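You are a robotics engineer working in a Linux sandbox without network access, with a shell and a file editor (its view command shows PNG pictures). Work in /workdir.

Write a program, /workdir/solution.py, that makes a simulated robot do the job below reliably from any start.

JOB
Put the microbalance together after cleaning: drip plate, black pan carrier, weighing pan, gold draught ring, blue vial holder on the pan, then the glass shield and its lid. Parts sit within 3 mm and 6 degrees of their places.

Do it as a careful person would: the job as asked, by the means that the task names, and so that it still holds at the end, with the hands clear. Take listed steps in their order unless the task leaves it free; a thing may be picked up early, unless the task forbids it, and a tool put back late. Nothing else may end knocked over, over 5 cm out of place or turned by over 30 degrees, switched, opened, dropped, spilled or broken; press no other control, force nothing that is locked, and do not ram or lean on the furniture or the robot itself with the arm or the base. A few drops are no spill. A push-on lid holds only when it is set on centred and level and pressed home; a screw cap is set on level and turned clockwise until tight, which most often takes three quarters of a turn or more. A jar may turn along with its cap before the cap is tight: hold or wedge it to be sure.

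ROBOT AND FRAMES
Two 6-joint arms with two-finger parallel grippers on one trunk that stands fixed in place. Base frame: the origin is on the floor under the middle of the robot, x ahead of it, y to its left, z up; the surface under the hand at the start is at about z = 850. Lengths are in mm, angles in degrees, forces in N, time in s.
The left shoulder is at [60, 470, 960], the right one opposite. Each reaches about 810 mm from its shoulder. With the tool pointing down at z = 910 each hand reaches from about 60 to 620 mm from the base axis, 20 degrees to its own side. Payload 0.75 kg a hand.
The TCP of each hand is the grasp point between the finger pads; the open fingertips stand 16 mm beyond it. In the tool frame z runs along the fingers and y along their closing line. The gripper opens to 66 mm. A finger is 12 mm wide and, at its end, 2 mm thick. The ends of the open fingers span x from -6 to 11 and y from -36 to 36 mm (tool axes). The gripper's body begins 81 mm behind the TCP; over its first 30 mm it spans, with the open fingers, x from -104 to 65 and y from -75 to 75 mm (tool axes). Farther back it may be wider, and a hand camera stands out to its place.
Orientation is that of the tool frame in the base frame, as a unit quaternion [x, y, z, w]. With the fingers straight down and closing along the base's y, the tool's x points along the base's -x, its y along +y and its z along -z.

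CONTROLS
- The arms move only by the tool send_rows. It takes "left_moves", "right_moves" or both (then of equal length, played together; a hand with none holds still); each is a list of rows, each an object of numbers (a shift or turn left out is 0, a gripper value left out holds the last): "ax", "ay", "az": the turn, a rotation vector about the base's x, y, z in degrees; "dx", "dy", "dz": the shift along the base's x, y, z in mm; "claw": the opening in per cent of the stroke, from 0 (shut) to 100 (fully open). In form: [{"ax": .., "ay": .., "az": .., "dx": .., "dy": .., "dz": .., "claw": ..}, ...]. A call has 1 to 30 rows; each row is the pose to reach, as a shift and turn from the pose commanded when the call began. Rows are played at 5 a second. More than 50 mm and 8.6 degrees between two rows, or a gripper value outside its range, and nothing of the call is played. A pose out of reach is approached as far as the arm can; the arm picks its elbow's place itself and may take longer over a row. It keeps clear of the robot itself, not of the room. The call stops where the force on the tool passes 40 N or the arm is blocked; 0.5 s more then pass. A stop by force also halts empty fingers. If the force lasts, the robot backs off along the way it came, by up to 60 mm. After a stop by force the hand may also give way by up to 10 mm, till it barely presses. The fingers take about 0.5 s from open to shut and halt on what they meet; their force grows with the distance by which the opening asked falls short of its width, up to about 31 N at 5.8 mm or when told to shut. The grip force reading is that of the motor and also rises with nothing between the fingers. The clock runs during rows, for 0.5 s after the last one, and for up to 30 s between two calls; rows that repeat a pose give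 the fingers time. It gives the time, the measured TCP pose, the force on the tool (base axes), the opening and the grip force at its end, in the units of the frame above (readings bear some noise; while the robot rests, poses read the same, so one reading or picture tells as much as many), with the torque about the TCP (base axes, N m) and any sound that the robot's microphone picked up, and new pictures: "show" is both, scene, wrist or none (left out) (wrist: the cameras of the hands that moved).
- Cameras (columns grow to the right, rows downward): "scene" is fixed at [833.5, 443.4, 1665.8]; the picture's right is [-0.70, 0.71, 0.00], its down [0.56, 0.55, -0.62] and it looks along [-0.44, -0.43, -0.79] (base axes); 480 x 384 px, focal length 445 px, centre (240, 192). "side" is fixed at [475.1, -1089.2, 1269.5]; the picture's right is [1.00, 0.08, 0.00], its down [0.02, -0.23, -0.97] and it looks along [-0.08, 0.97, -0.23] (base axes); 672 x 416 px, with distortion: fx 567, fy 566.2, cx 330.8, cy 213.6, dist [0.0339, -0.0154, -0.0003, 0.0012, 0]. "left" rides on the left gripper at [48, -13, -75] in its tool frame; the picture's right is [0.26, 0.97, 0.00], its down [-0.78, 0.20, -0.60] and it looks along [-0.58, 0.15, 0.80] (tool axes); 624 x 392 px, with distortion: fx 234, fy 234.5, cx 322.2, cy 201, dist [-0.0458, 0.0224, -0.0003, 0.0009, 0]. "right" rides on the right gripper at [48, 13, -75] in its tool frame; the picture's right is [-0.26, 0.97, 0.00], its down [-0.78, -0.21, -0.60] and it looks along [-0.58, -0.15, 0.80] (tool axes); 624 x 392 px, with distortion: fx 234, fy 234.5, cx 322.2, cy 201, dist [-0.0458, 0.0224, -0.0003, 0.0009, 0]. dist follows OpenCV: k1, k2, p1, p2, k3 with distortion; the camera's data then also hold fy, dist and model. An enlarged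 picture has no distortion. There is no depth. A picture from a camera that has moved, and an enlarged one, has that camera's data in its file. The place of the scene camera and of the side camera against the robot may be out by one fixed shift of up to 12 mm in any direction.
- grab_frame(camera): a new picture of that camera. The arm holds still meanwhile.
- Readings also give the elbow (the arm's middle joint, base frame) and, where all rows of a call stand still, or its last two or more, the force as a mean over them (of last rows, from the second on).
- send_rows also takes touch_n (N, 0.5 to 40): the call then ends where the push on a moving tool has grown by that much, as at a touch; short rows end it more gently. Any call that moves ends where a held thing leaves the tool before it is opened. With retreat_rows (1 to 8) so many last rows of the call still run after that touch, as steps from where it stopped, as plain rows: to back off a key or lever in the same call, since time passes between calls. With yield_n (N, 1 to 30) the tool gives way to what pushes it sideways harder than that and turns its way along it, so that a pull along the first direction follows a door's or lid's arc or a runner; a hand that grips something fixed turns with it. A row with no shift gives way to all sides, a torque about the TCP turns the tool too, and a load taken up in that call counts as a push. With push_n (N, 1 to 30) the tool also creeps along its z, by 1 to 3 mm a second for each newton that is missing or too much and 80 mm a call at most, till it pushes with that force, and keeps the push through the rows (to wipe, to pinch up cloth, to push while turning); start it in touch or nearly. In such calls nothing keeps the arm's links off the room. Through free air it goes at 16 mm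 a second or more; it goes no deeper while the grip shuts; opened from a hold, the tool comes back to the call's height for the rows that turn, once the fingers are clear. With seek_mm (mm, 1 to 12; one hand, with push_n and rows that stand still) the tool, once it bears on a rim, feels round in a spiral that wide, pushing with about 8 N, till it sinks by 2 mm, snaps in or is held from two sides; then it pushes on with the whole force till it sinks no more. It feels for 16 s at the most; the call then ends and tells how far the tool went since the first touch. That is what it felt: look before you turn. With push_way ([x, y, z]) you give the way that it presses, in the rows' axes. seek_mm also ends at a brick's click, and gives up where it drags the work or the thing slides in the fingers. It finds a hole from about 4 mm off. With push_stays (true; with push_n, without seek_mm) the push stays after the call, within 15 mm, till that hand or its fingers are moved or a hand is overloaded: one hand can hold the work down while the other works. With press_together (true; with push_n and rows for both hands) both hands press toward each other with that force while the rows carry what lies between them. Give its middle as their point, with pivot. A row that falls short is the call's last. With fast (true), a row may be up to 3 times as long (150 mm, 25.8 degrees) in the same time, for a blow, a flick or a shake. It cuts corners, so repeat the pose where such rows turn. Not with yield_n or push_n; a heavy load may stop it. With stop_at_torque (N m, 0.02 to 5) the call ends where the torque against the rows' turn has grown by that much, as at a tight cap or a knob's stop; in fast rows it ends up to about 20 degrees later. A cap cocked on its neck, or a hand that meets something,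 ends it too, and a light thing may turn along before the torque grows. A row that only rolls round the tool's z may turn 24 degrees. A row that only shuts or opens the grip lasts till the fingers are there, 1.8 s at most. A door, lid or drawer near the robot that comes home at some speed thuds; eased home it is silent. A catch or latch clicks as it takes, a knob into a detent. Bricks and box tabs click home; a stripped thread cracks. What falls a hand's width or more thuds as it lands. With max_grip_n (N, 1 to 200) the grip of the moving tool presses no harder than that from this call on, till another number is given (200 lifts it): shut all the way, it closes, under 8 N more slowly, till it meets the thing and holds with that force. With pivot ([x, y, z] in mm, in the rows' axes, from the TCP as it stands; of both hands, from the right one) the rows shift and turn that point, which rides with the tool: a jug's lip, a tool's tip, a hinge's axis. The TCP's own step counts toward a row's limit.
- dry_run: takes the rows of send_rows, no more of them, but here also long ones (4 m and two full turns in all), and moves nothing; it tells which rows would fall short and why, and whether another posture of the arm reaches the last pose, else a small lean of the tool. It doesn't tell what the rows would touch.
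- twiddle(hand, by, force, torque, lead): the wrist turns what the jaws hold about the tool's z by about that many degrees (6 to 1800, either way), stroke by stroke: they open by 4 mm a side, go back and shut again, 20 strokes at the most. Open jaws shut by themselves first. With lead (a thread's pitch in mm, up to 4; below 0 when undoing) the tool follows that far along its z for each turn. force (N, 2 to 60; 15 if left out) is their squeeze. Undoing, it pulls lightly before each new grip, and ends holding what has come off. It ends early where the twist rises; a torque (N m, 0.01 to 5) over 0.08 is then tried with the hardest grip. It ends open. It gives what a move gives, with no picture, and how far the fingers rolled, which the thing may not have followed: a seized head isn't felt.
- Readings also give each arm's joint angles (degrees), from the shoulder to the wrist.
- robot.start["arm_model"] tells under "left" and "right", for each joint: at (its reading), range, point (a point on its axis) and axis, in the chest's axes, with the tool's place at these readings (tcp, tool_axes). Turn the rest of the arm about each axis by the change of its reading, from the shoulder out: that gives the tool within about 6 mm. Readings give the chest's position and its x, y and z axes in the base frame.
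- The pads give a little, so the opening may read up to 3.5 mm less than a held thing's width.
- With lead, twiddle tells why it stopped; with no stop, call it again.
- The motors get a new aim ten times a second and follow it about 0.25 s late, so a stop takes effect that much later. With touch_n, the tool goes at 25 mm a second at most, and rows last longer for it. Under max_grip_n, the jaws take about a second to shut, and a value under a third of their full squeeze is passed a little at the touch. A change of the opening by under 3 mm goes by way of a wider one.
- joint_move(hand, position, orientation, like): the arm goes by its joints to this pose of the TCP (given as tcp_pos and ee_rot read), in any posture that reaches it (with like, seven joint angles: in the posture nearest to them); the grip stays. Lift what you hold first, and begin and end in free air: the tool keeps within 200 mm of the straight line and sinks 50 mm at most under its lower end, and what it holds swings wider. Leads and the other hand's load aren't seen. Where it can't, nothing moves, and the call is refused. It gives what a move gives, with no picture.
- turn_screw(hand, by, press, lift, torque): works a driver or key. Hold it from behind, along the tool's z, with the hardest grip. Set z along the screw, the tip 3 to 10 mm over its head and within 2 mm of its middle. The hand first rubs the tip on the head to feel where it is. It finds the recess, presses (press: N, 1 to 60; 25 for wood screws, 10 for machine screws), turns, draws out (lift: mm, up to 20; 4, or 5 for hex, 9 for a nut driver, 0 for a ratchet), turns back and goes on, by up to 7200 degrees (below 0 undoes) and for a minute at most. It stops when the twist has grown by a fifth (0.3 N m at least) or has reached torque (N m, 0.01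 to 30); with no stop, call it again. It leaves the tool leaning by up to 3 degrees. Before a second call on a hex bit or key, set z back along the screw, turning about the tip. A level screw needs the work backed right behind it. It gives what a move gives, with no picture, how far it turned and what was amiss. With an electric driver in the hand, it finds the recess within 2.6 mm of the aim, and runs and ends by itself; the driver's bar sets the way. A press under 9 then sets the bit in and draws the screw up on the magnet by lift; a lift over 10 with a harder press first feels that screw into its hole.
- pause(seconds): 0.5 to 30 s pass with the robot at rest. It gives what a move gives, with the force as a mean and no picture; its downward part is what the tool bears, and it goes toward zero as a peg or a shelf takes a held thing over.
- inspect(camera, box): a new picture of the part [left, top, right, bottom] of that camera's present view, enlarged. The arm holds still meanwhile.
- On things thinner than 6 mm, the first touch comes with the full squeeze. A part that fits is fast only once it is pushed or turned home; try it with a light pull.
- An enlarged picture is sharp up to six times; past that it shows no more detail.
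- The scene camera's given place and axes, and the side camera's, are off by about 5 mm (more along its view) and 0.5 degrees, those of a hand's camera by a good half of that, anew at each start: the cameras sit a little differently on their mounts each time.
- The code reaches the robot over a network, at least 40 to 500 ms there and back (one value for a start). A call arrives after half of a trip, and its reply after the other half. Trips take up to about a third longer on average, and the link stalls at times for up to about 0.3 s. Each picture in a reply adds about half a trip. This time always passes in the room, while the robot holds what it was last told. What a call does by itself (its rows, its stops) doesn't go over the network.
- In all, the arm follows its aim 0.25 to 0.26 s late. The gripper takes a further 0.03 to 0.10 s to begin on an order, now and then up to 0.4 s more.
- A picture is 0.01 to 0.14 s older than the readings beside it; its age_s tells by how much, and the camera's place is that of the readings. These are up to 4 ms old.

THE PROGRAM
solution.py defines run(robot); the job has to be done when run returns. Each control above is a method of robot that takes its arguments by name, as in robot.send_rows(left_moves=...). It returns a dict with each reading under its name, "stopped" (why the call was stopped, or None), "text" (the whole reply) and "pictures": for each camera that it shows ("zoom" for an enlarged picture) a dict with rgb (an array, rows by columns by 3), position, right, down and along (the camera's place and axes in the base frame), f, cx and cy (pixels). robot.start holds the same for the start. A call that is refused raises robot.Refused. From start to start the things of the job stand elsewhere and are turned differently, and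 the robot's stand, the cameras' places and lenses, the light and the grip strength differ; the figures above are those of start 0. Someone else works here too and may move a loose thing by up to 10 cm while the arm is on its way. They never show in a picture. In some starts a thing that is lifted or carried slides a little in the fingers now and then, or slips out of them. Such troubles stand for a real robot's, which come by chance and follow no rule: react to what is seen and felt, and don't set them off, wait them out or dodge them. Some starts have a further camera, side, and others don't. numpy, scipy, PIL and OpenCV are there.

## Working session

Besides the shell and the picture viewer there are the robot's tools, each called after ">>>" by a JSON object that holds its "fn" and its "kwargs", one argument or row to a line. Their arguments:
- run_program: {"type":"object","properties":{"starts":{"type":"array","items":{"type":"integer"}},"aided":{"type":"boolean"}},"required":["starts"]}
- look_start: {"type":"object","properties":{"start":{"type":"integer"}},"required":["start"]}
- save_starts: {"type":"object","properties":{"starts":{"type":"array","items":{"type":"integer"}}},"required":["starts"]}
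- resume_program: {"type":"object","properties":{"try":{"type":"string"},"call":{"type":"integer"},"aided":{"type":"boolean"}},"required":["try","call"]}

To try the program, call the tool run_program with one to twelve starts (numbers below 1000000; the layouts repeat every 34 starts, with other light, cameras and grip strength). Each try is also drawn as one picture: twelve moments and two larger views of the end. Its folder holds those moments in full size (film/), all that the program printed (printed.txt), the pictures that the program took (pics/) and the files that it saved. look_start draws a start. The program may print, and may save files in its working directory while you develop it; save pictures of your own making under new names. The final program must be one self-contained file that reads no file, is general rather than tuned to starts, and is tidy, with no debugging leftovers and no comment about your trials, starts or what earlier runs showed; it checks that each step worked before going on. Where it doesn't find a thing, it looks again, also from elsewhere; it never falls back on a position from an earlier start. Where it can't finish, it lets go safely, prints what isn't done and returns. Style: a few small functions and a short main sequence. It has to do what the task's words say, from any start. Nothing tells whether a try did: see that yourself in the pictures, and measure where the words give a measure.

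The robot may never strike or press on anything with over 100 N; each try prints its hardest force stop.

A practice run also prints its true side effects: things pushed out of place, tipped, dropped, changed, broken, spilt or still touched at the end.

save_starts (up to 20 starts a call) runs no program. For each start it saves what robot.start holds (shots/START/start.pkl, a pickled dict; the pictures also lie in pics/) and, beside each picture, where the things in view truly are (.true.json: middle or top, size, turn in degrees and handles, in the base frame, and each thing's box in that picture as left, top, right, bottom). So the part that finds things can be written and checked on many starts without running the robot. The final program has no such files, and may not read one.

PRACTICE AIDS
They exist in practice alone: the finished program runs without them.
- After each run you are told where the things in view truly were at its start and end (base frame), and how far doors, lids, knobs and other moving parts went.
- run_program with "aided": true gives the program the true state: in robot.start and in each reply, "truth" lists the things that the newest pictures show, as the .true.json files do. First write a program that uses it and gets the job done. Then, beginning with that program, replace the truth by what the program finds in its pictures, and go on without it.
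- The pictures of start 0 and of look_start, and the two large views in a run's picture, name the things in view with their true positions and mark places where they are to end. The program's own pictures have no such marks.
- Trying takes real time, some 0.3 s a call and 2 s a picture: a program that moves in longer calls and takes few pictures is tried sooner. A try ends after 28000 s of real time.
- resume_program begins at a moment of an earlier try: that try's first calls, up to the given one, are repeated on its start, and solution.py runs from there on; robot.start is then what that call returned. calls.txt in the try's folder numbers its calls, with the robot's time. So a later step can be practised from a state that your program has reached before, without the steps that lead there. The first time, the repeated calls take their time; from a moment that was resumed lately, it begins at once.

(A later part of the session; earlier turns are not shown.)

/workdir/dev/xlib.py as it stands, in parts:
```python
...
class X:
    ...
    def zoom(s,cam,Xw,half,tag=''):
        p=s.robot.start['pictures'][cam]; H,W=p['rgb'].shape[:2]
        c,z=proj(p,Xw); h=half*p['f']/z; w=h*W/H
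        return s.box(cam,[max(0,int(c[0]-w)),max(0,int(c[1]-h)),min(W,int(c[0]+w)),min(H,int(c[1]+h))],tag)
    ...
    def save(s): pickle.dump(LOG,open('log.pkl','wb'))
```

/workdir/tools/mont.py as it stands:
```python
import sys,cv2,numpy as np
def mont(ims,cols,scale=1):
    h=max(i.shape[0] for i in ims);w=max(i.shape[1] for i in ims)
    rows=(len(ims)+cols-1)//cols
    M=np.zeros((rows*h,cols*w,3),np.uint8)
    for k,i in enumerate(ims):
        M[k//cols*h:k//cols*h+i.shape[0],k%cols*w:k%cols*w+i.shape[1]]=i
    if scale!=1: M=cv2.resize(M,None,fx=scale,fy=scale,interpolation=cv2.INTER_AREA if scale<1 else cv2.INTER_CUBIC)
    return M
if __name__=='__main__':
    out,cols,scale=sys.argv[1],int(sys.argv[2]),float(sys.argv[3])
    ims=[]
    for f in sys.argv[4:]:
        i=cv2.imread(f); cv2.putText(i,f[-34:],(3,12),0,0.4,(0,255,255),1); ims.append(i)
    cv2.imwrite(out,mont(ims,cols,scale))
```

>>> {"fn": "run_program", "kwargs": {
  "starts": [5],
  "aided": true
}}

```text
start 5: the program ran to its end; ended at 56 s after 78 calls; force stops 0; side effects: none; picture: runs/005_start5/film.png
truly, at the start (base frame, mm): drip plate middle [496.0, -26.0, 857.0], turned -73.0 degrees; pan carrier middle [292.0, 163.0, 862.0], turned 46.0 degrees; weighing pan middle [266.0, 82.0, 857.0], turned 107.0 degrees; draught ring middle [375.0, 4.0, 873.0], turned 94.0 degrees; vial holder middle [300.0, -30.0, 870.0], turned 79.0 degrees; glass shield middle [280.0, 296.0, 900.0], turned -165.0 degrees; shield lid middle [484.0, 402.0, 866.0], turned -39.0 degrees; cell light button middle [558.0, -60.0, 1140.0], slid to -0.0 (shut 0.0, open 2.0); microbalance middle [455.0, 140.0, 893.0], turned -90.0 degrees
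truly, at the end (base frame, mm): drip plate middle [496.0, -26.0, 857.0], turned -73.0 degrees; pan carrier middle [292.0, 163.0, 862.0], turned 46.0 degrees; weighing pan middle [266.0, 82.0, 857.0], turned 107.0 degrees; draught ring middle [375.0, 4.0, 873.0], turned 94.0 degrees; vial holder middle [300.0, -30.0, 870.0], turned 79.0 degrees; glass shield middle [280.0, 296.0, 900.0], turned -165.0 degrees; shield lid middle [484.0, 402.0, 866.0], turned -39.0 degrees; microbalance middle [455.0, 140.0, 893.0], turned -90.0 degrees; cell light button middle [558.0, -60.0, 1140.0], slid to -0.0 (shut 0.0, open 2.0); tube cap middle [715.0, -113.0, 967.0], turned -140.0 degrees; empty tube middle [715.0, -113.0, 912.0], turned -140.0 degrees; tare key middle [786.0, 217.0, 832.0], slid to -0.0 (shut 0.0, open 2.0); tube cap middle [715.0, -175.0, 967.0], turned -118.0 degrees; empty tube middle [715.0, -175.0, 912.0], turned -118.0 degrees; tube cap middle [775.0, -134.0, 967.0], turned -136.0 degrees; test-tube rack middle [725.0, -165.0, 885.0], turned -90.0 degrees
truly, parts that move: cell light button slides from 0 (shut) to 2 (open) mm: -0 at the start, -0 to -0 on the way, -0 at the end; tare key slides from 0 (shut) to 2 (open) mm: -0 at the start, -0 to -0 on the way, -0 at the end
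-0.3, 46.0, 0.6] [-6.8, 6.2, -2.1]
1 -1 [ 0.1 -0.9  1.2] [-0.18 -0.17 -0.01] [-1.6 -4.3  2.8] [38.9, 14.4, 0.0, 89.2, -0.4, 46.1, 0.8] [-6.5, 5.6, -4.0]
1 6 [0.8 0.5 0.1] [ 0.02 -0.04 -0.14] [-0.8 -3.8  2.9] [38.7, 14.4, 0.0, 89.2, -0.2, 46.1, 0.3] [5.4, -4.5, 3.4]
2 1 [ 0.2  0.5 -0.2] [0. 0. 0.] [-0.6 -3.3  2.7] [38.6, 14.4, 0.0, 89.2, -0.2, 46.1, 0.2] [3.7, -3.2, 1.1]
2 1 [-0.1  0.6 -0.3] [ 0.04  0.1  -0.01] [-0.7 -2.7  2.4] [38.6, 14.4, 0.0, 89.2, -0.2, 46.1, 0.1] [2.2, -1.7, -1.6]
2 1 [-0.3  0.3 -0.2] [0.14 0.07 0.02] [-1.  -2.4  2.2] [38.6, 14.4, 0.0, 89.2, -0.2, 46.3, 0.1] [2.3, -1.6, -0.6]
2 1 [-0.3  0.4  0.1] [0.08 0.24 0.02] [-1.3 -2.   2.3] [38.6, 14.4, 0.0, 89.2, -0.2, 46.4, 0.1] [-1.3, -0.1, -2.9]
2 1 [-0.2  0.2  0. ] [ 0.1  -0.04  0.03] [-1.5 -1.8  2.3] [38.6, 14.4, 0.0, 89.2, -0.2, 46.5, 0.1] [-0.1, -0.7, -2.2]
2 1 [-0.3  0.3 -0.1] [ 0.04  0.1  -0.01] [-1.8 -1.5  2.2] [38.6, 14.4, 0.0, 89.2, -0.2, 46.7, 0.1] [0.3, 0.4, -2.3]
2 -1 [-0.4  0.  -0.2] [ 0.21  0.19 -0.06] [-2.2 -1.5  2. ] [38.5, 14.4, 0.0, 89.2, -0.2, 46.9, 0.1] [0.3, -1.2, -1.3]
2 -1 [0.1 0.  0.2] [-0.17 -0.06  0.09] [-2.1 -1.5  2.2] [38.5, 14.4, 0.0, 89.2, -0.2, 46.9, 0.1] [-1.6, 0.5, -1.7]
2 -1 [ 0.3 -0.2  0.3] [-0.05 -0.13 -0.03] [-1.8 -1.7  2.5] [38.5, 14.3, 0.0, 89.1, -0.2, 46.7, 0.1] [2.1, -1.6, -0.7]
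2 -1 [ 0.7 -0.2  0.4] [-0.07 -0.21  0.02] [-1.1 -1.9  2.9] [38.5, 14.3, 0.0, 89.1, -0.1, 46.6, 0.1] [1.5, -1.5, 0.4]
2 -1 [ 0.4 -0.3  0.3] [-0.17 -0.06  0.09] [-0.7 -2.2  3.2] [38.5, 14.3, 0.0, 89.2, -0.1, 46.4, 0.1] [3.7, -3.4, 1.8]
2 -1 [ 0.1  0.2 -0.2] [-0.04 -0.1   0.01] [-0.6 -2.   3. ] [38.5, 14.3, 0.0, 89.2, -0.1, 46.2, 0.1] [4.0, -2.8, 2.3]
2 -1 [ 0.3 -0.1 -0.4] [-0.15 -0.1  -0.05] [-0.3 -2.1  2.6] [38.5, 14.3, 0.0, 89.3, -0.1, 45.9, 0.1] [5.6, -5.0, 3.1]
2 -1 [ 0.  -0.3 -0.5] [-0.04 -0.1   0.01] [-0.3 -2.4  2.1] [38.5, 14.3, 0.0, 89.5, -0.1, 45.7, 0.1] [5.0, -4.5, 3.4]
2 -1 [-0.1  0.1 -0.7] [-0.04 -0.1   0.01] [-0.4 -2.3  1.4] [38.5, 14.3, 0.0, 89.7, -0.1, 45.5, 0.1] [5.1, -5.2, 3.6]
2 -1 [ 0.   0.1 -0.2] [ 0.04  0.1  -0.01] [-0.4 -2.2  1.2] [38.5, 14.3, 0.0, 89.7, -0.1, 45.5, 0.1] [5.1, -3.7, 2.9]
2 -1 [-0.1  0.4 -1. ] [0. 0. 0.] [-0.5 -1.8  0.2] [38.5, 14.3, 0.0, 90.0, -0.1, 45.1, 0.1] [5.0, -4.6, 2.3]
2 -1 [-0.1  0.1 -0.3] [0. 0. 0.] [-0.6 -1.7 -0.1] [38.5, 14.3, 0.0, 90.0, -0.1, 45.1, 0.1] [3.8, -4.3, 3.6]
2 6 [-1.5  1.  -1.4] [0.36 0.37 0.05] [-2.1 -0.7 -1.5] [38.5, 14.3, 0.0, 90.0, -0.1, 45.7, 0.1] [-4.2, 2.0, -3.7]
75 49.9 0.2
50 33.1 0.0
25 17.0 0.0
0 0.0 25.4
```

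```bash
cd /workdir; head -n 68 runs/005_start5/printed.txt | cut -c1-200; ls runs/005_start5/pics/*.png | xargs -n1 basename | tr '\n' ' '; python3 tools/mont.py view/a.png 3 1 $(ls runs/005_start5/pics/*.png | grep -v 000_)
```

```text
left err [ 1.9 -1.7 -3.5] [ 0.38 -0.29  0.24] F [1.0, -2.1, 3.9] t 2.4
time_s: 2.4
left_tcp_pos: [439.1, 167.7, 1063.5]
left_ee_rot: [0.317, 0.912, -0.089, 0.243]
left_wrist_force: [1.0, -2.1, 3.9]
left_torque: [0.12, 0.1, 0.0]
left_gripper_width: 66.0
left_grip_force: 0.0
left_joint angles: [38.4, 5.0, 0.0, 88.2, 0.5, 56.8, -0.1]
left_elbow: [127.0, 417.0, 1254.1]
right_tcp_pos: [283.9, -61.3, 1081.7]
right_ee_rot: [0.0, 1.0, -0.006, -0.001]
right_wrist_force: [2.1, 2.3, 1.0]
right_torque: [-0.14, 0.12, 0.01]
right_gripper_width: 66.0
right_grip_force: 0.1
right_joint angles: [61.4, 24.2, 0.0, 52.0, -0.2, 104.6, 61.3]
right_elbow: [144.9, -315.3, 1208.9]
left joints allow a turn about the tool's z of: [170.0, -170.0]
chest position: [-0.0, 0.0, 960.1]
chest axes: [[1.0, 0.0, 0.0], [0.0, 1.0, 0.0], [0.0, 0.0, 1.0]]
left err [0.9 0.1 0.5] [0.23 0.14 0.4 ] F [1.5, -2.0, 3.4] t 3.5
left err [ 1.4 -1.1  6.1] [-0.48 -0.64  0.15] F [-7.2, 6.5, -1.6] t 4.3
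left err [ 0.8 -1.6  5.9] [-0.38 -0.71 -0.31] F [-6.0, 4.1, -2.7] t 5.1
left err [-2.   0.6  0.4] [-0.01  0.01 -0.31] F [-5.4, 5.4, -4.4] t 5.8
left err [-2.  1.  0.] [-0.04  0.2   0.07] F [1.9, -1.8, 0.3] t 6.6
left err [-1.7  0.8  1.5] [-0.04  0.2   0.07] F [7.5, -6.4, 1.7] t 7.4
0 1 [-0.3  0.1 -0.3] [-0.07  0.14 -0.04] [ 1.4 -0.7 -1.8] [38.2, 14.8, 0.0, 89.5, 0.0, 45.7, -0.2] [6.0, -4.3, 0.9]
0 1 [-0.1 -0.1  0. ] [0. 0. 0.] [ 1.3 -0.8 -1.8] [38.2, 14.7, 0.0, 89.5, 0.1, 45.7, -0.3] [3.3, -2.5, -1.2]
0 1 [-0.1 -0.2  0.1] [ 0.03 -0.01 -0.1 ] [ 1.2 -1.  -1.7] [38.2, 14.7, 0.0, 89.5, 0.1, 45.7, -0.4] [-0.5, -0.9, -1.2]
0 1 [0.1 0.  0.3] [-0.1   0.04 -0.03] [ 1.3 -1.  -1.4] [38.2, 14.7, 0.0, 89.5, 0.1, 45.7, -0.4] [-3.5, 1.9, -3.1]
0 1 [0.8 0.4 0.9] [-0.04 -0.1   0.01] [ 2.1 -0.6 -0.5] [38.1, 14.7, 0.0, 89.3, 0.2, 45.8, -0.6] [-6.6, 4.9, -3.7]
0 1 [1.  0.3 1.1] [-0.05 -0.13 -0.03] [ 3.1 -0.3  0.6] [38.0, 14.7, 0.0, 89.1, 0.3, 45.9, -0.7] [-7.0, 5.1, -3.5]
0 -1 [ 0.2 -0.1  0.4] [0. 0. 0.] [ 3.3 -0.4  1. ] [38.0, 14.7, 0.0, 89.0, 0.3, 45.9, -0.7] [-5.1, 3.2, -2.9]
0 -1 [0.2 0.2 0.1] [0. 0. 0.] [ 3.5 -0.2  1.1] [38.0, 14.7, 0.0, 89.0, 0.3, 45.9, -0.7] [-1.6, -0.6, -0.9]
0 -1 [-0.1  0.   0. ] [-0.06 -0.09  0.11] [ 3.4 -0.2  1.1] [38.0, 14.7, 0.0, 89.0, 0.3, 45.9, -0.7] [3.1, -1.5, 0.0]
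0 -1 [ 0.   0.  -0.1] [0. 0. 0.] [ 3.4 -0.2  1. ] [38.0, 14.7, 0.0, 89.0, 0.3, 45.9, -0.6] [6.3, -4.0, 2.4]
0 -1 [-0.4 -0.3 -0.1] [0. 0. 0.] [ 3.  -0.5  0.9] [38.0, 14.7, 0.0, 89.1, 0.2, 45.9, -0.5] [5.7, -3.9, 2.2]
0 -1 [-0.9 -0.1 -0.5] [0.05 0.13 0.03] [ 2.1 -0.6  0.4] [38.1, 14.7, 0.0, 89.2, 0.1, 45.9, -0.3] [6.6, -4.8, 0.8]
0 -1 [-0.8 -0.9 -0.2] [ 0.04  0.1  -0.01] [ 1.3 -1.5  0.2] [38.3, 14.7, 0.0, 89.2, 0.0, 45.9, -0.1] [6.6, -3.9, 1.3]
0 -1 [-1.4  0.2 -1.9] [0.14 0.07 0.02] [-0.1 -1.3 -1.7] [38.4, 14.7, 0.0, 89.5, -0.1, 45.9, 0.1] [7.4, -4.8, 0.9]
0 -1 [-0.2  0.  -0.2] [0.05 0.13 0.03] [-0.3 -1.3 -1.9] [38.4, 14.7, 0.0, 89.6, -0.1, 45.9, 0.1] [6.5, -4.4, 1.0]
0 -1 [-1.8  0.3 -2.6] [ 0.21  0.28 -0.  ] [-2.1 -1.  -4.5] [38.5, 14.6, 0.0, 90.0, -0.2, 45.8, 0.3] [8.9, -5.8, 2.0]
0 -1 [-1.  -0.5 -0.5] [0.05 0.13 0.03] [-3.1 -1.5 -5. ] [38.7, 14.6, 0.0, 90.1, -0.3, 45.8, 0.4] [9.2, -6.3, 1.4]
0 -1 [-0.9 -0.1 -0.7] [ 0.1  -0.04  0.03] [-4.  -1.6 -5.7] [38.8, 14.6, 0.0, 90.3, -0.3, 45.8, 0.6] [10.7, -7.0, 2.0]
0 6 [0.5 0.5 0.6] [ 0.01 -0.15 -0.24] [-3.5 -1.1 -5.1] [38.6, 14.6, 0.0, 90.2, -0.2, 45.8, 0.2] [-3.4, 1.9, -4.1]
1 1 [0.9 0.7 0.6] [0. 0. 0.] [-2.6 -0.4 -4.5] [38.5, 14.5, 0.0, 90.1, -0.1, 45.8, 0.0] [-1.0, 0.5, -2.0]
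1 1 [0.7 0.4 0.3] [-0.04 -0.1   0.01] [-1.9  0.  -4.2] [38.4, 14.5, 0.0, 90.1, 0.0, 45.8, -0.1] [0.7, -1.3, -2.1]
1 1 [0.4 0.5 0.2] [0. 0. 0.] [-1.5  0.5 -4. ] [38.3, 14.5, 0.0, 90.1, 0.0, 45.8, -0.2] [0.9, -1.8, -3.6]
1 1 [0.6 0.8 0. ] [0. 0. 0.] [-0.9  1.3 -4. ] [38.2, 14.5, 0.0, 90.1, 0.1, 45.8, -0.4] [4.6, -4.5, 0.6]
1 1 [ 0.3  0.8 -0.1] [0. 0. 0.] [-0.6  2.1 -4.1] [38.1, 14.5, 0.0, 90.1, 0.2, 45.8, -0.5] [3.4, -3.9, 0.1]
1 1 [0.6 0.8 0.3] [-0.03  0.01  0.1 ] [ 0.   2.9 -3.8] [37.9, 14.5, 0.0, 90.2, 0.2, 45.8, -0.7] [8.4, -7.1, 1.2]
1 -1 [ 0.   0.1 -0.1] [0. 0. 0.] [ 0.   3.  -3.9] [37.9, 14.5, 0.0, 90.2, 0.2, 45.8, -0.7] [3.9, -3.5, 0.3]
1 -1 [0.  0.  0.1] [-0.1   0.04 -0.03] [ 0.   3.  -3.8] [37.9, 14.5, 0.0, 90.2, 0.2, 45.8, -0.7] [4.2, -3.9, -0.2]
1 -1 [-0.1  0.   0.1] [0. 0. 0.] [-0.1  3.  -3.7] [37.9, 14.4, 0.0, 90.2, 0.2, 45.7, -0.6] [2.5, -2.2, -0.5]
1 -1 [-0.2 -0.3  0.1] [-0.03  0.01  0.1 ] [-0.3  2.7 -3.6] [38.0, 14.4, 0.0, 90.2, 0.2, 45.7, -0.4] [0.4, -0.6, -2.0]
1 -1 [-0.3 -0.7  0.2] [0. 0. 0.] [-0.6  2.  -3.4] [38.1, 14.4, 0.0, 90.2, 0.1, 45.8, -0.3] [-2.8, 2.4, -3.2]
1 -1 [-0.2 -0.4  0.3] [0. 0. 0.] [-0.8  1.6 -3.1] [38.1, 14.4, 0.0, 90.1, 0.1, 45.8, -0.3] [-3.3, 3.1, -2.6]
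1 -1 [-0.6 -1.5  0.8] [-0.14 -0.07 -0.02] [-1.4  0.1 -2.3] [38.3, 14.4, 0.0, 90.0, -0.1, 45.8, 0.0] [-5.2, 5.2, -3.2]
1 -1 [ 0.1 -0.9  1.6] [0. 0. 0.] [-1.3 -0.8 -0.7] [38.4, 14.4, 0.0, 89.8, -0.1, 45.9, 0.1] [-5.5, 5.6, -4.4]
1 -1 [ 0.  -0.7  0.3] [-0.08 -0.24 -0.02] [-1.3 -1.5 -0.4] [38.5, 14.4, 0.0, 89.7, -0.2, 45.9, 0.2] [-5.6, 5.1, -3.4]
1 -1 [ 0.  -0.8  1.4] [-0.04 -0.1   0.01] [-1.3 -2.3  1. ] [38.6, 14.4, 0.0, 89.5, -0.2, 46.0, 0.4] [-5.8, 5.1, -3.4]
1 -1 [-0.4 -1.1  0.6] [0. 0. 0.] [-1.7 -3.4  1.6] [38.7, 14.4, 0.0, 89.4, -0.3, 46.0, 0.6] [-6.8, 6.2, -2.1]
1 -1 [ 0.1 -0.9  1.2] [-0.18 -0.17 -0.01] [-1.6 -4.3  2.8] [38.9, 14.4, 0.0, 89.2, -0.4, 46.1, 0.8] [-6.5, 5.6, -4.0]
1 6 [0.8 0.5 0.1] [ 0.02 -0.04 -0.14] [-0.8 -3.8  2.9] [38.7, 14.4, 0.0, 89.2, -0.2, 46.1, 0.3] [5.4, -4.5, 3.4]
2 1 [ 0.2  0.5 -0.2] [0. 0. 0.] [-0.6 -3.3  2.7] [38.6, 14.4, 0.0, 89.2, -0.2, 46.1, 0.2] [3.7, -3.2, 1.1]
2 1 [-0.1  0.6 -0.3] [ 0.04  0.1  -0.01] [-0.7 -2.7  2.4] [38.6, 14.4, 0.0, 89.2, -0.2, 46.1, 0.1] [2.2, -1.7, -1.6]
2 1 [-0.3  0.3 -0.2] [0.14 0.07 0.02] [-1.  -2.4  2.2] [38.6, 14.4, 0.0, 89.2, -0.2, 46.3, 0.1] [2.3, -1.6, -0.6]
000_left.png 000_right.png 000_scene.png 000_side.png 009_left.png 010_zoom.png 011_zoom.png 012_zoom.png 079_left.png 082_left.png 084_left.png 086_left.png 087_zoom.png 088_zoom.png 
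```

View /workdir/view/a.png

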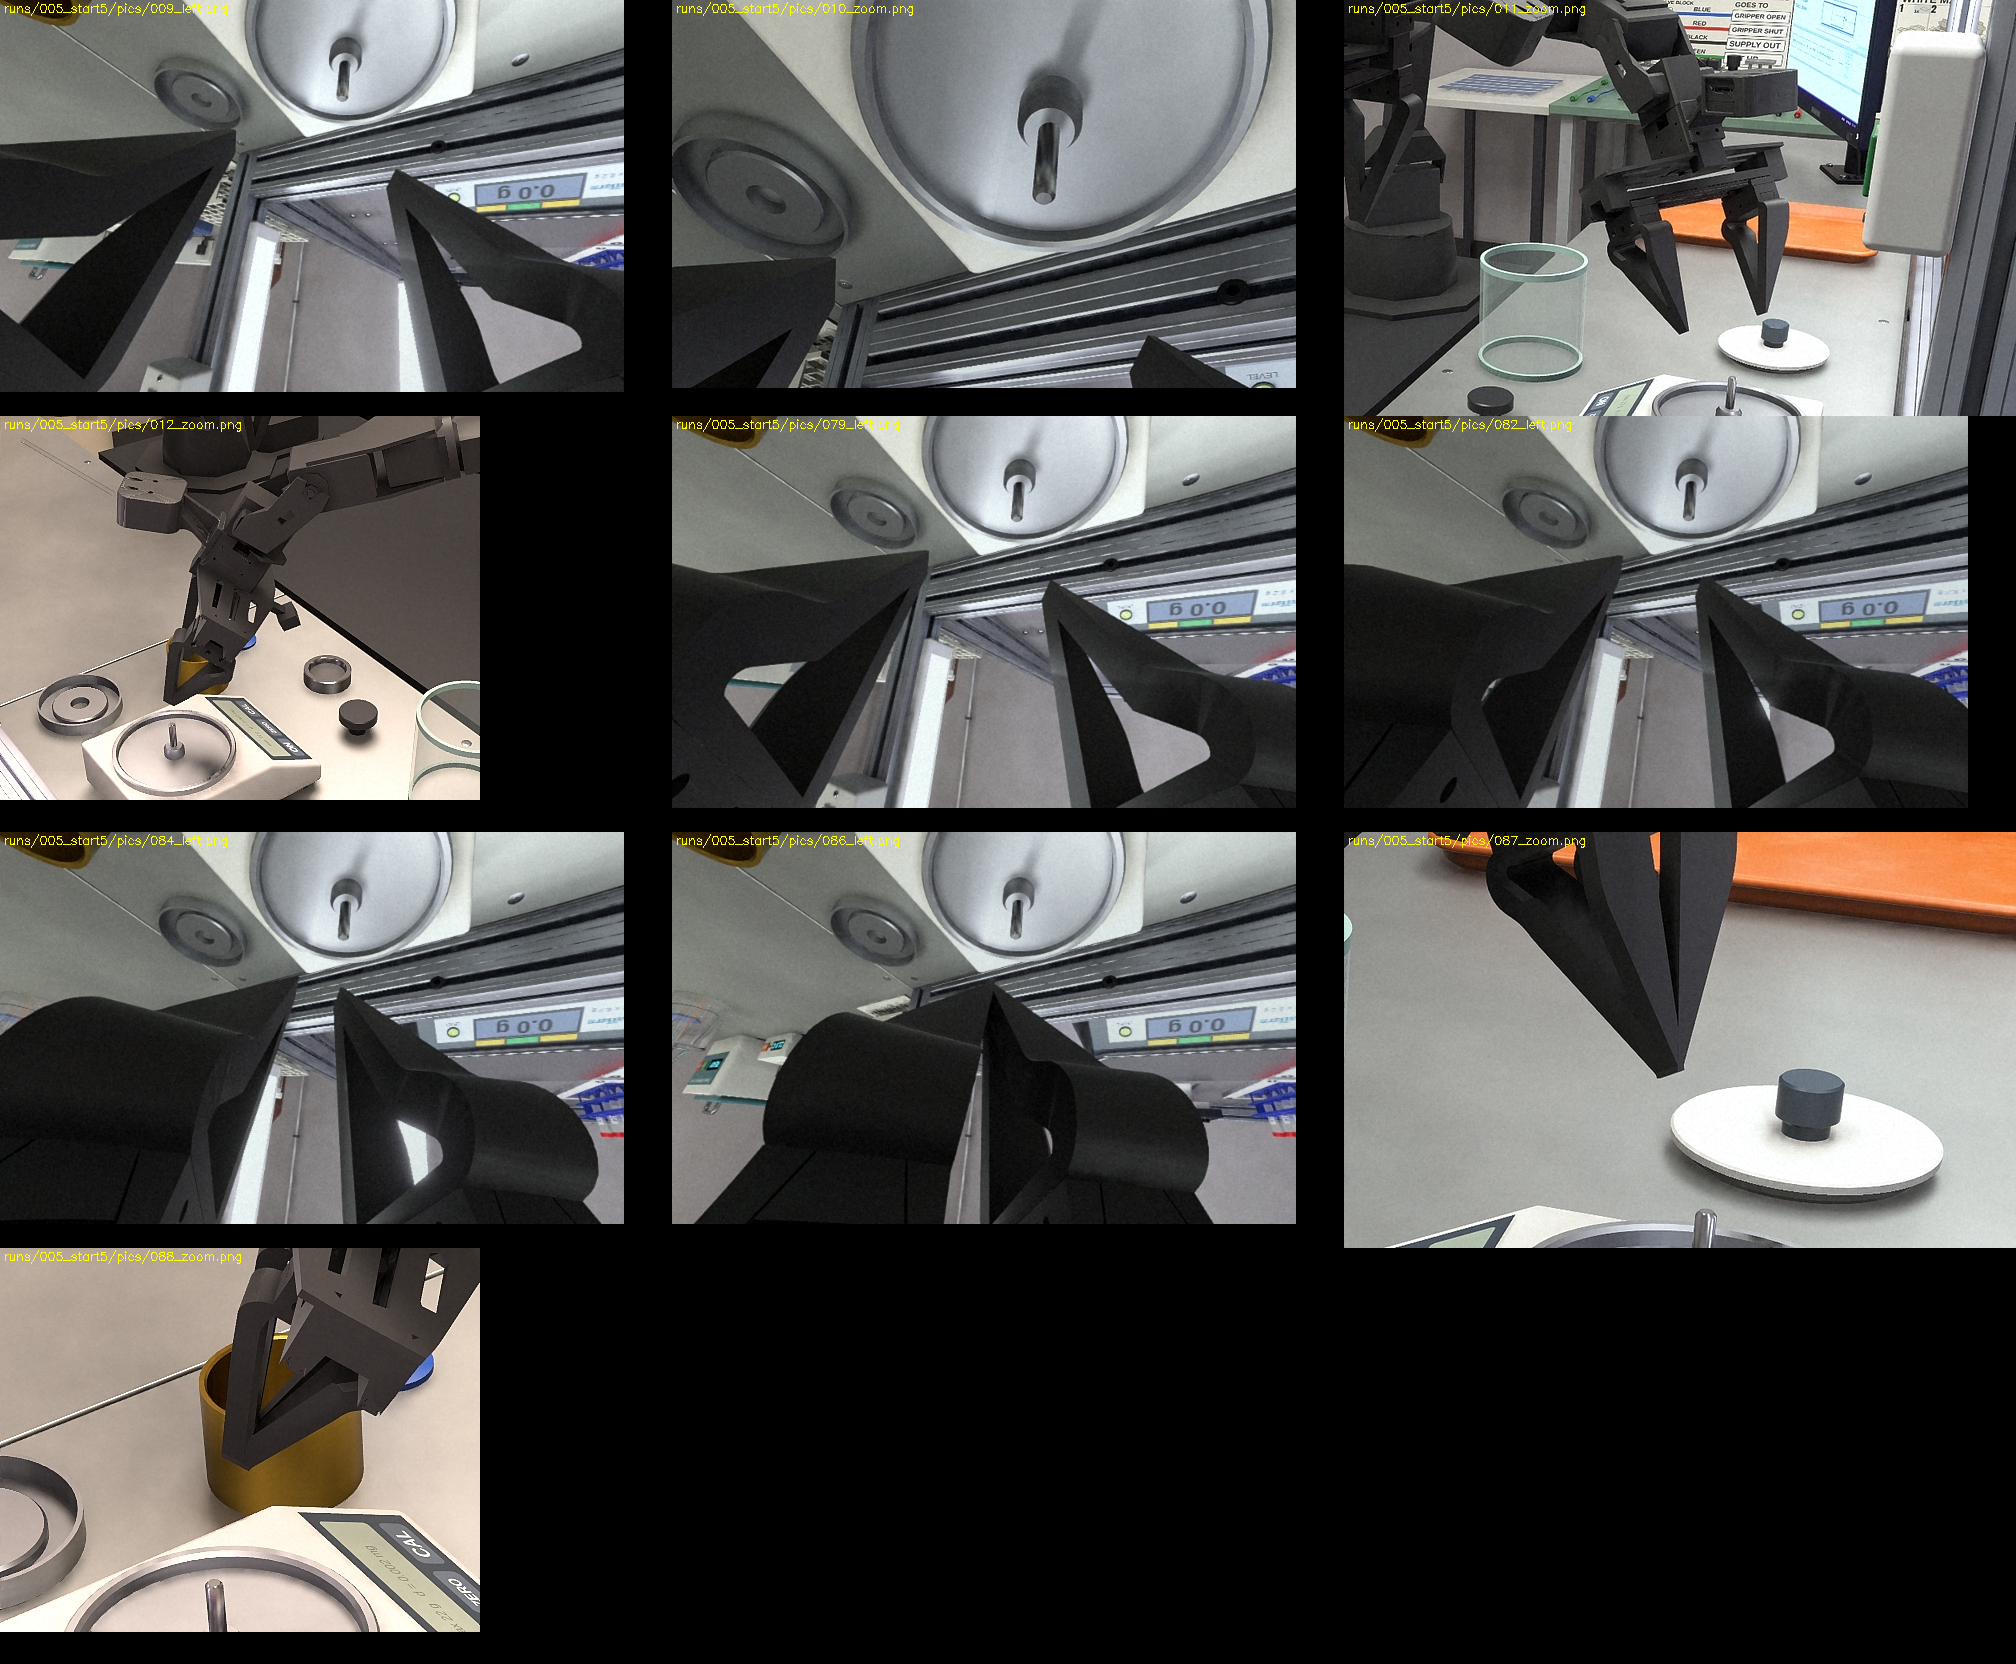

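```bash
cd /workdir; cat > dev/e2.py <<'E'
def run(robot):
    x=X(robot)
    for cam in ['scene','side']:
        for n in ['microbalance','drip plate','pan carrier','weighing pan','draught ring','vial holder','glass shield','shield lid']:
            if n not in x.T: continue
            t=x.T[n]
            try:
                x.zoom(cam,t['centre'],max(max(t['size'])*(0.72 if n=='glass shield' else .6),45),n)
                if n=='microbalance': x.zoom(cam,np.array(t['centre'])+[24,0,20],55,n)
            except robot.Refused as e: print(e)
    x.save()
E
cat dev/xlib.py dev/e2.py > solution.py
```

```text
(no output)
```

>>> {"fn": "run_program", "kwargs": {
  "starts": [2,5,17,26,32],
  "aided": true
}}

```text
start 2: the program ran to its end; ended at 2 s after 18 calls; force stops 0; side effects: none; picture: runs/006_start2/film.png
truly, at the start (base frame, mm): drip plate middle [502.0, -27.0, 857.0], turned -6.0 degrees; pan carrier middle [270.0, 324.0, 862.0], turned 154.0 degrees; weighing pan middle [261.0, 129.0, 857.0], turned 70.0 degrees; draught ring middle [394.0, -36.0, 873.0], turned -140.0 degrees; vial holder middle [347.0, 53.0, 870.0], turned 102.0 degrees; glass shield middle [281.0, 440.0, 900.0], turned 74.0 degrees; shield lid middle [459.0, 400.0, 866.0], turned 103.0 degrees; microbalance middle [455.0, 190.0, 893.0], turned -90.0 degrees; tube cap middle [715.0, -63.0, 967.0], turned -140.0 degrees
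truly, at the end (base frame, mm): drip plate middle [502.0, -27.0, 857.0], turned -6.0 degrees; pan carrier middle [270.0, 324.0, 862.0], turned 154.0 degrees; weighing pan middle [261.0, 129.0, 857.0], turned 70.0 degrees; draught ring middle [394.0, -36.0, 873.0], turned -140.0 degrees; vial holder middle [347.0, 53.0, 870.0], turned 102.0 degrees; glass shield middle [281.0, 440.0, 900.0], turned 74.0 degrees; shield lid middle [459.0, 400.0, 866.0], turned 103.0 degrees; microbalance middle [455.0, 190.0, 893.0], turned -90.0 degrees; tube cap middle [715.0, -63.0, 967.0], turned -140.0 degrees

start 5: the program ran to its end; ended at 2 s after 18 calls; force stops 0; side effects: none; picture: runs/006_start5/film.png
truly, at the start (base frame, mm): drip plate middle [496.0, -26.0, 857.0], turned -73.0 degrees; pan carrier middle [292.0, 163.0, 862.0], turned 46.0 degrees; weighing pan middle [266.0, 82.0, 857.0], turned 107.0 degrees; draught ring middle [375.0, 4.0, 873.0], turned 94.0 degrees; vial holder middle [300.0, -30.0, 870.0], turned 79.0 degrees; glass shield middle [280.0, 296.0, 900.0], turned -165.0 degrees; shield lid middle [484.0, 402.0, 866.0], turned -39.0 degrees; cell light button middle [558.0, -60.0, 1140.0], slid to -0.0 (shut 0.0, open 2.0); microbalance middle [455.0, 140.0, 893.0], turned -90.0 degrees
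truly, at the end (base frame, mm): drip plate middle [496.0, -26.0, 857.0], turned -73.0 degrees; pan carrier middle [292.0, 163.0, 862.0], turned 46.0 degrees; weighing pan middle [266.0, 82.0, 857.0], turned 107.0 degrees; draught ring middle [375.0, 4.0, 873.0], turned 94.0 degrees; vial holder middle [300.0, -30.0, 870.0], turned 79.0 degrees; glass shield middle [280.0, 296.0, 900.0], turned -165.0 degrees; shield lid middle [484.0, 402.0, 866.0], turned -39.0 degrees; cell light button middle [558.0, -60.0, 1140.0], slid to -0.0 (shut 0.0, open 2.0); microbalance middle [455.0, 140.0, 893.0], turned -90.0 degrees
truly, parts that move: cell light button slides from 0 (shut) to 2 (open) mm: -0 at the start, -0 to -0 on the way, -0 at the end

start 17: the program ran to its end; ended at 9 s after 18 calls; force stops 0; side effects: none; picture: runs/006_start17/film.png
truly, at the start (base frame, mm): drip plate middle [556.0, -103.0, 857.0], turned -6.0 degrees; pan carrier middle [353.0, -102.0, 862.0], turned -78.0 degrees; weighing pan middle [445.0, -128.0, 857.0], turned 109.0 degrees; draught ring middle [431.0, -36.0, 873.0], turned 14.0 degrees; vial holder middle [345.0, 62.0, 870.0], turned -37.0 degrees; glass shield middle [403.0, 306.0, 900.0], turned 169.0 degrees; shield lid middle [531.0, 282.0, 866.0], turned -97.0 degrees; microbalance middle [555.0, 90.0, 893.0], turned -90.0 degrees; cell light button middle [658.0, -110.0, 1140.0], slid to -0.0 (shut 0.0, open 2.0)
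truly, at the end (base frame, mm): drip plate middle [556.0, -103.0, 857.0], turned -6.0 degrees; pan carrier middle [353.0, -102.0, 862.0], turned -78.0 degrees; weighing pan middle [445.0, -128.0, 857.0], turned 109.0 degrees; draught ring middle [431.0, -36.0, 873.0], turned 14.0 degrees; vial holder middle [345.0, 62.0, 870.0], turned -37.0 degrees; glass shield middle [403.0, 306.0, 900.0], turned 169.0 degrees; shield lid middle [531.0, 282.0, 866.0], turned -97.0 degrees; microbalance middle [555.0, 90.0, 893.0], turned -90.0 degrees; cell light button middle [658.0, -110.0, 1140.0], slid to -0.0 (shut 0.0, open 2.0)
truly, parts that move: cell light button slides from 0 (shut) to 2 (open) mm: -0 at the start, -0 to -0 on the way, -0 at the end

start 26: the program ran to its end; ended at 1 s after 18 calls; force stops 0; side effects: none; picture: runs/006_start26/film.png
truly, at the start (base frame, mm): drip plate middle [315.0, -164.0, 857.0], turned 89.0 degrees; pan carrier middle [352.0, 115.0, 862.0], turned 87.0 degrees; weighing pan middle [313.0, 24.0, 857.0], turned 51.0 degrees; draught ring middle [421.0, -122.0, 873.0], turned 57.0 degrees; vial holder middle [526.0, -97.0, 870.0], turned 145.0 degrees; glass shield middle [346.0, 262.0, 900.0], turned -75.0 degrees; shield lid middle [513.0, 241.0, 866.0], turned -169.0 degrees; microbalance middle [505.0, 40.0, 893.0], turned -90.0 degrees; cell light button middle [608.0, -160.0, 1140.0], slid to -0.0 (shut 0.0, open 2.0)
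truly, at the end (base frame, mm): drip plate middle [315.0, -164.0, 857.0], turned 89.0 degrees; pan carrier middle [352.0, 115.0, 862.0], turned 87.0 degrees; weighing pan middle [313.0, 24.0, 857.0], turned 51.0 degrees; draught ring middle [421.0, -122.0, 873.0], turned 57.0 degrees; vial holder middle [526.0, -97.0, 870.0], turned 145.0 degrees; glass shield middle [346.0, 262.0, 900.0], turned -75.0 degrees; shield lid middle [513.0, 241.0, 866.0], turned -169.0 degrees; microbalance middle [505.0, 40.0, 893.0], turned -90.0 degrees; cell light button middle [608.0, -160.0, 1140.0], slid to -0.0 (shut 0.0, open 2.0)
truly, parts that move: cell light button slides from 0 (shut) to 2 (open) mm: -0 at the start, -0 to -0 on the way, -0 at the end

start 32: the program ran to its end; ended at 13 s after 18 calls; force stops 0; side effects: none; picture: runs/006_start32/film.png
truly, at the start (base frame, mm): drip plate middle [524.0, -40.0, 857.0], turned 92.0 degrees; pan carrier middle [607.0, -147.0, 862.0], turned -43.0 degrees; weighing pan middle [324.0, 78.0, 857.0], turned 33.0 degrees; draught ring middle [374.0, -28.0, 873.0], turned 87.0 degrees; vial holder middle [335.0, 169.0, 870.0], turned 97.0 degrees; glass shield middle [361.0, 275.0, 900.0], turned 179.0 degrees; shield lid middle [492.0, 248.0, 866.0], turned 92.0 degrees; microbalance middle [505.0, 90.0, 893.0], turned -90.0 degrees; cell light button middle [608.0, -110.0, 1140.0], slid to -0.0 (shut 0.0, open 2.0)
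truly, at the end (base frame, mm): drip plate middle [524.0, -40.0, 857.0], turned 92.0 degrees; pan carrier middle [607.0, -147.0, 862.0], turned -43.0 degrees; weighing pan middle [324.0, 78.0, 857.0], turned 33.0 degrees; draught ring middle [374.0, -28.0, 873.0], turned 87.0 degrees; vial holder middle [335.0, 169.0, 870.0], turned 97.0 degrees; glass shield middle [361.0, 275.0, 900.0], turned 179.0 degrees; shield lid middle [492.0, 248.0, 866.0], turned 92.0 degrees; microbalance middle [505.0, 90.0, 893.0], turned -90.0 degrees; cell light button middle [608.0, -110.0, 1140.0], slid to -0.0 (shut 0.0, open 2.0)
truly, parts that move: cell light button slides from 0 (shut) to 2 (open) mm: -0 at the start, -0 to -0 on the way, -0 at the end
```

```bash
cd /workdir; ls runs
```

```text
003_start5
004_start5
005_start5
006_start17
006_start2
006_start26
006_start32
006_start5
```

```bash
cd /workdir
cat > dev/vis.py <<'E'
import numpy as np, cv2
from scipy.spatial import ConvexHull
from scipy.spatial.transform import Rotation as Rot

def pose(p=(0,0,0), R=np.eye(3)):
    T=np.eye(4); T[:3,:3]=R; T[:3,3]=p; return T
def apply(T,X): return np.asarray(X,float)@T[:3,:3].T+T[:3,3]
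inv=np.linalg.inv
def unit(v): return v/(np.linalg.norm(v,axis=-1,keepdims=True)+1e-12)
def twist(w,v,pivot):
    R=Rot.from_rotvec(w).as_matrix(); return pose(pivot+v-R@pivot,R)

class Frame:
    def __init__(s,T,parent=None):
        s.parent=parent; s.local=np.array(T,float)
    @property
    def T(s): return s.local if s.parent is None else s.parent.T@s.local
    def put(s,T): s.local=T if s.parent is None else inv(s.parent.T)@T
    def rides_on(s,other): return s is other or (s.parent is not None and s.parent.rides_on(other))

class Body(Frame):
    def __init__(s,name,T,outlines=(),hulls=(),lines=(),walls=(),parent=None):
        Frame.__init__(s,T,parent); s.name=name
        s.outlines=[np.array(o,float) for o in outlines]
        s.hulls=[np.unique(ConvexHull(h).equations.round(6),axis=0) for h in hulls]
        s.lines=np.array(lines,float).reshape(-1,2,3); s.walls=walls
    def edges(s,eye,step):
        """points, tangents, ids in the local frame"""
        P,D,I=[],[],[]
        phi0=np.arctan2(eye[1],eye[0]); rho=np.hypot(eye[0],eye[1])
        def seg(a,b,ident):
            n=max(1,int(np.linalg.norm(b-a)/step)); t=(np.arange(n)[:,None]+.5)/n
            P.append(a+t*(b-a)); D.append(np.tile(unit(b-a),(n,1))); I.append(np.tile(ident,(n,1)))
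        for k,o in enumerate(s.outlines):
            d=unit(np.roll(o,-1,0)-o); nrm=np.c_[d[:,1],-d[:,0]]
            vn=unit(nrm+np.roll(nrm,1,0)); o2=o+0.03*vn
            for j,(r,z) in enumerate(o2):
                if o[j,0]>0:
                    a=np.arange(0,2*np.pi,2*np.pi/max(12,int(2*np.pi*r/step)))
                    P.append(np.c_[r*np.cos(a),r*np.sin(a),z+0*a]); D.append(np.c_[-np.sin(a),np.cos(a),0*a]); I.append(np.tile([k,j,0],(len(a),1)))
                r2,z2=o2[(j+1)%len(o)]
                if nrm[j,0]>0.99 and abs(z2-z)>2.5 and rho>r:
                    for sg in (-1,1):
                        a=phi0+sg*np.arccos(r/rho); u=np.array([np.cos(a),np.sin(a)])
                        seg(np.r_[(r+.02)*u,z],np.r_[(r2+.02)*u,z2],[k,j,1])
        for j,(a,b) in enumerate(s.lines): seg(a,b,[-1,j,2])
        return np.vstack(P),np.vstack(D),np.vstack(I)
    def hides(s,X,eye):
        Ti=inv(s.T); X=apply(Ti,X); d=apply(Ti,eye)-X; hid=np.zeros(len(X),bool)
        for H in s.hulls:
            num=-(X@H[:,:3].T+H[:,3]); den=d@H[:,:3].T; t=num/np.where(abs(den)<1e-9,1e-9,den)
            hid|=np.where(den<0,t,0).max(1).clip(0)<np.where(den>=0,t,1).min(1).clip(None,1)
        a=(d[:,:2]**2).sum(1)[:,None]; b=(X[:,:2]*d[:,:2]).sum(1)[:,None]; c=(X[:,:2]**2).sum(1)[:,None]
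        dz=np.where(abs(d[:,2:])<1e-9,1e-9,d[:,2:])
        for o in s.outlines:
            (r0,z0),(r1,z1)=o.T,np.roll(o,-1,0).T
            z1=np.where(z1==z0,z0+1e-6,z1)
            t0=(z0-X[:,2:])/dz; t1=(z1-X[:,2:])/dz; dt=t1-t0; dr=r1-r0
            A=a*dt*dt-dr*dr; B=(a*t0+b)*dt-r0*dr; C=a*t0*t0+2*b*t0+c-r0*r0
            disc=B*B-A*C; sq=np.sqrt(disc.clip(0)); A=np.where(abs(A)<1e-12,1e-12,A)
            for u in ((-B-sq)/A,(-B+sq)/A):
                t=t0+u*dt; hid|=((disc>0)&(u>=0)&(u<=1)&(t>0)&(t<1)).any(1)
        return hid

def cam_pose(pic):
    u,_,vt=np.linalg.svd(np.c_[pic['right'],pic['down'],pic['along']])
    return pose(pic['position'],u@vt)
class View:
    def __init__(s,pic,cam):
        s.cam=cam; rgb=pic['rgb']; s.f=pic['f']; s.c=np.array([pic['cx'],pic['cy']])-.5
        if 'dist' in pic:
            K=np.array([[s.f,0,s.c[0]],[0,pic['fy'],s.c[1]],[0,0,1]]); K2=K.copy(); K2[1,1]=s.f
            m=cv2.initUndistortRectifyMap(K,np.array(pic['dist'],float),None,K2,rgb.shape[1::-1],cv2.CV_32FC1)
            rgb=cv2.remap(rgb,*m,cv2.INTER_CUBIC,borderMode=cv2.BORDER_REPLICATE)
        s.rgb=rgb; s.size=np.array(rgb.shape[1::-1])
        g=cv2.GaussianBlur(np.sqrt(rgb.astype(np.float32)+10)*22,(0,0),0.8)
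        s.gx,s.gy=cv2.Scharr(g,-1,1,0)/32,cv2.Scharr(g,-1,0,1)/32
        s.noise=max(0.3,float(np.percentile(np.sqrt((s.gx**2+s.gy**2).mean(2)),30)))
    def project(s,X):
        Y=apply(inv(s.cam.T),X); z=Y[...,2].clip(1)
        return s.c+s.f*Y[...,:2]/z[...,None],z
    def sample(s,bodies,solids,px=5):
        T=s.cam.T; eye=T[:3,3]; out=[]
        for b in bodies:
            Tb=b.T; step=max(0.7,px*np.linalg.norm(Tb[:3,3]-eye)/s.f)
            P,D,I=b.edges(apply(inv(Tb),eye),step)
            X=apply(Tb,P); D=D@Tb[:3,:3].T; uv,z=s.project(X)
            ok=(z>10)&(uv>2).all(1)&(uv<s.size-3).all(1)
            for o in solids:
                if ok.any(): ok[ok]=~o.hides(X[ok],eye)
            X,D,I,uv,z=X[ok],D[ok],I[ok],uv[ok],z[ok]
            m=np.cross(X-eye,D)@T[:3,:3]; m/=np.linalg.norm(m[:,:2],axis=1,keepdims=True)+1e-12
            out.append(dict(body=b,view=s,X=X,uv=uv,n=m[:,:2],g=(m@T[:3,:3].T)*(s.f/z)[:,None],I=I))
        return out
    def peaks(s,uv,n,reach):
        t=np.arange(-reach-1,reach+2,dtype=np.float32)
        mx=(uv[:,:1]+n[:,:1]*t).astype(np.float32); my=(uv[:,1:]+n[:,1:]*t).astype(np.float32)
        gx,gy=(cv2.remap(g,mx,my,cv2.INTER_LINEAR) for g in (s.gx,s.gy))
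        nx,ny=n[:,0,None,None].astype(np.float32),n[:,1,None,None].astype(np.float32)
        a=np.sqrt(((gx*nx+gy*ny)**2).mean(2)); b=np.sqrt(((gx*ny-gy*nx)**2).mean(2))
        l,c,r=a[:,:-2],a[:,1:-1],a[:,2:]
        e=(c-1.5*b[:,1:-1]-s.noise).clip(0); w=e/(e+3*s.noise)*((c>l)&(c>=r))
        d=t[1:-1]+np.where(w>0,.5*(l-r)/np.minimum(l-2*c+r,-1e-6),0)
        return d,w

def draw(view,bodies,solids,scale=1,col=(0,255,0),im=None):
    if im is None: im=cv2.resize(view.rgb[:,:,::-1],None,fx=scale,fy=scale,interpolation=cv2.INTER_CUBIC)
    for S in view.sample(bodies,solids,6):
        for p in S['uv']:
            cv2.circle(im,tuple(int(round(v)) for v in ((p+.5)*scale-.5)*16),12,col,-1,cv2.LINE_AA,4)
    return im

def basis(shift=0,lift=None,tilt=0,yaw=None):
    lift=shift if lift is None else lift; yaw=tilt if yaw is None else yaw
    sg=np.r_[np.radians([tilt,tilt,yaw]),shift,shift,lift]
    return np.diag(sg)[:,sg>0]

def jac(S,free):
    cols=[]
    for fr,B,pivot in free:
        sign=int(S['body'].rides_on(fr))-int(S['view'].cam.rides_on(fr))
        cols.append(sign*np.c_[np.cross(S['X']-pivot,S['g']),S['g']]@B)
    return np.hstack(cols)

RNG=np.random.default_rng(0)
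def table(d,w,reach,sig):
    """best peak for each offset: its weight and place"""
    K=min(10,w.shape[1]); idx=np.argpartition(-w,K-1,axis=1)[:,:K]
    d=np.take_along_axis(d,idx,1); w=np.take_along_axis(w,idx,1)
    t=np.arange(-reach,reach+.1,.5,dtype=np.float32)
    e=w[:,None,:]*np.exp(-.5*((t[None,:,None]-d[:,None,:])/sig)**2)
    k=e.argmax(2); W=e.max(2); W[:,[0,-1]]=0
    return W,np.take_along_axis(d,k,1)

def fit(views,bodies,solids,free,stages=((20,120),(8,60),(4,1),(3,1)),px=5,gain=0.15,verbose=False):
    free=[(fr,B,np.array(p,float)) for fr,B,p in free]
    k=sum(B.shape[1] for _,B,_ in free); total=np.zeros(k)
    for reach,count in stages:
        SS=[S for v in views for S in v.sample(bodies,solids,px) if len(S['X'])]
        if not SS: return 0,np.eye(k),[]
        J=np.vstack([jac(S,free) for S in SS]).astype(np.float32); N=len(J)
        d,w=map(np.vstack,zip(*[S['view'].peaks(S['uv'],S['n'],reach) for S in SS]))
        JJ=J.T@J; rows=np.arange(N)
        def spread(n,px): 
            return RNG.standard_normal((n,k))@np.linalg.cholesky(inv(np.eye(k)+JJ/N*min(k,6)/px**2)).T
        x=spread(count,reach/1.5); x[0]=0
        for sig in np.geomspace(max(reach/6,1),0.8,4 if count>1 else 2):
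            W,D=table(d,w,reach,sig)
            for it in range(4):
                off=x.astype(np.float32)@J.T; i=np.rint((off+reach)*2).astype(int).clip(0,4*reach)
                ww=W[rows,i]; score=gain*ww.sum(1)-.5*((x+total)**2).sum(1)
                Hm=np.eye(k)+gain/sig**2*((ww[:,None,:]*J.T)@J)
                x=x+np.linalg.solve(Hm,(gain/sig**2*(ww*(D[rows,i]-off))@J-(x+total))[...,None])[...,0]
            order=np.argsort(-score); best=order[0]; cov=inv(Hm[best]); wb=ww[best]; xb=x[best]
            if count>1:
                keep=x[order[:count//6]]; x=np.vstack([keep,np.repeat(keep,2,0)+spread(2*len(keep),3*sig)])
        total+=xb; j=0
        for fr,B,pivot in free:
            t=B@xb[j:j+B.shape[1]]; j+=B.shape[1]; fr.put(twist(t[:3],t[3:],pivot)@fr.T)
        if verbose: print(reach,N,round(float(wb.mean()),3),total.round(2))
    j=0
    for S in SS:
        S['w']=wb[j:j+len(S['X'])]; j+=len(S['X'])
    return float(wb.mean()),cov,SS
E
cat > dev/geo.py <<'E'
GEO={
'drip plate':[[(9.5,0),(42,0),(42,14),(40,14),(40,2),(27.5,2),(27.5,6.5),(26,8),(9.5,8)]],
'pan carrier':[[(0,0),(9,0),(9,15),(19,15),(19,23.3),(18.3,24),(0,24)]],
'weighing pan':[[(0,0),(25,0),(25,14),(24,15),(20.5,15),(19,13.5),(19,10),(0,10)]],
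'draught ring':[[(28.5,0),(31.5,0),(31.5,46),(29.5,46),(28.5,45)]],
'vial holder':[[(0,0),(18,0),(18,4),(10,4),(10,40),(8,40),(6.5,38.5),(6.5,6),(0,6)]],
'glass shield':[[(44.5,0),(48,0),(48,5),(44.5,5)],[(44.5,95),(48,95),(48,100),(44.5,100)]],
'shield lid':[[(0,0),(43,0),(43,6),(50,6),(50,9),(49,10),(8,10),(8,17),(12,17),(12,32),(11,33),(0,33)]],
'microbalance':[[(0,52),(53,52),(53,60),(51,60),(49,58),(49,53),(8,53),(8,65),(6,67),(3,67),(3,84.5),(1.5,86),(0,86)]],
}
E
cat > dev/g1.py <<'E'
import sys,pickle; sys.path[:0]=['dev','tools']
from vis import *; from geo import GEO; from mont import mont
L=pickle.load(open('runs/006_start5/log.pkl','rb')); T={t['name']:t for t in L[0][1]['truth']}
ims=[]
for e in L[1:]:
    _,cam,pic,_,n,_=e
    if cam!='side': continue
    c=T[n]['centre']; b=Body(n,pose([c[0]+(24 if n=='microbalance' else 0),c[1],850]),GEO[n])
    v=View(pic,Frame(cam_pose(pic)))
    q=fit([v],[b],[b],[(b,basis(8),b.T[:3,3])],stages=((60,200),(20,100),(8,60),(4,1)))
    print(n,q[0],b.T[:3,3].round(1),v.noise)
    ims.append(draw(v,[b],[b]))
cv2.imwrite('view/a.png',mont(ims,3))
E
time python3 dev/g1.py
```

```text
microbalance 0.5027345872593586 [482.6 139.  855.5] 0.8511035442352295
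microbalance 0.35588520898704484 [482.7 137.4 856.2] 0.7621482610702515
drip plate 0.5079737730416348 [496.8 -29.9 857.3] 0.7556770443916321
pan carrier 0.5807111184817123 [289.9 164.6 854.6] 0.7513890266418457
weighing pan 0.5214518639591944 [264.7  79.8 856. ] 0.8045388460159302
draught ring 0.7366102556837258 [374.3   1.3 856.4] 0.8533196449279785
vial holder 0.5055974862908305 [299.3 -32.3 855.8] 0.7587234973907471
glass shield 0.44296548512770445 [280.  291.1 858.1] 0.7803468108177185
shield lid 0.6076459445139124 [482.9 398.3 859.3] 0.6575719714164734
real	0m3.315s
user	0m3.537s
sys	0m0.227s
```

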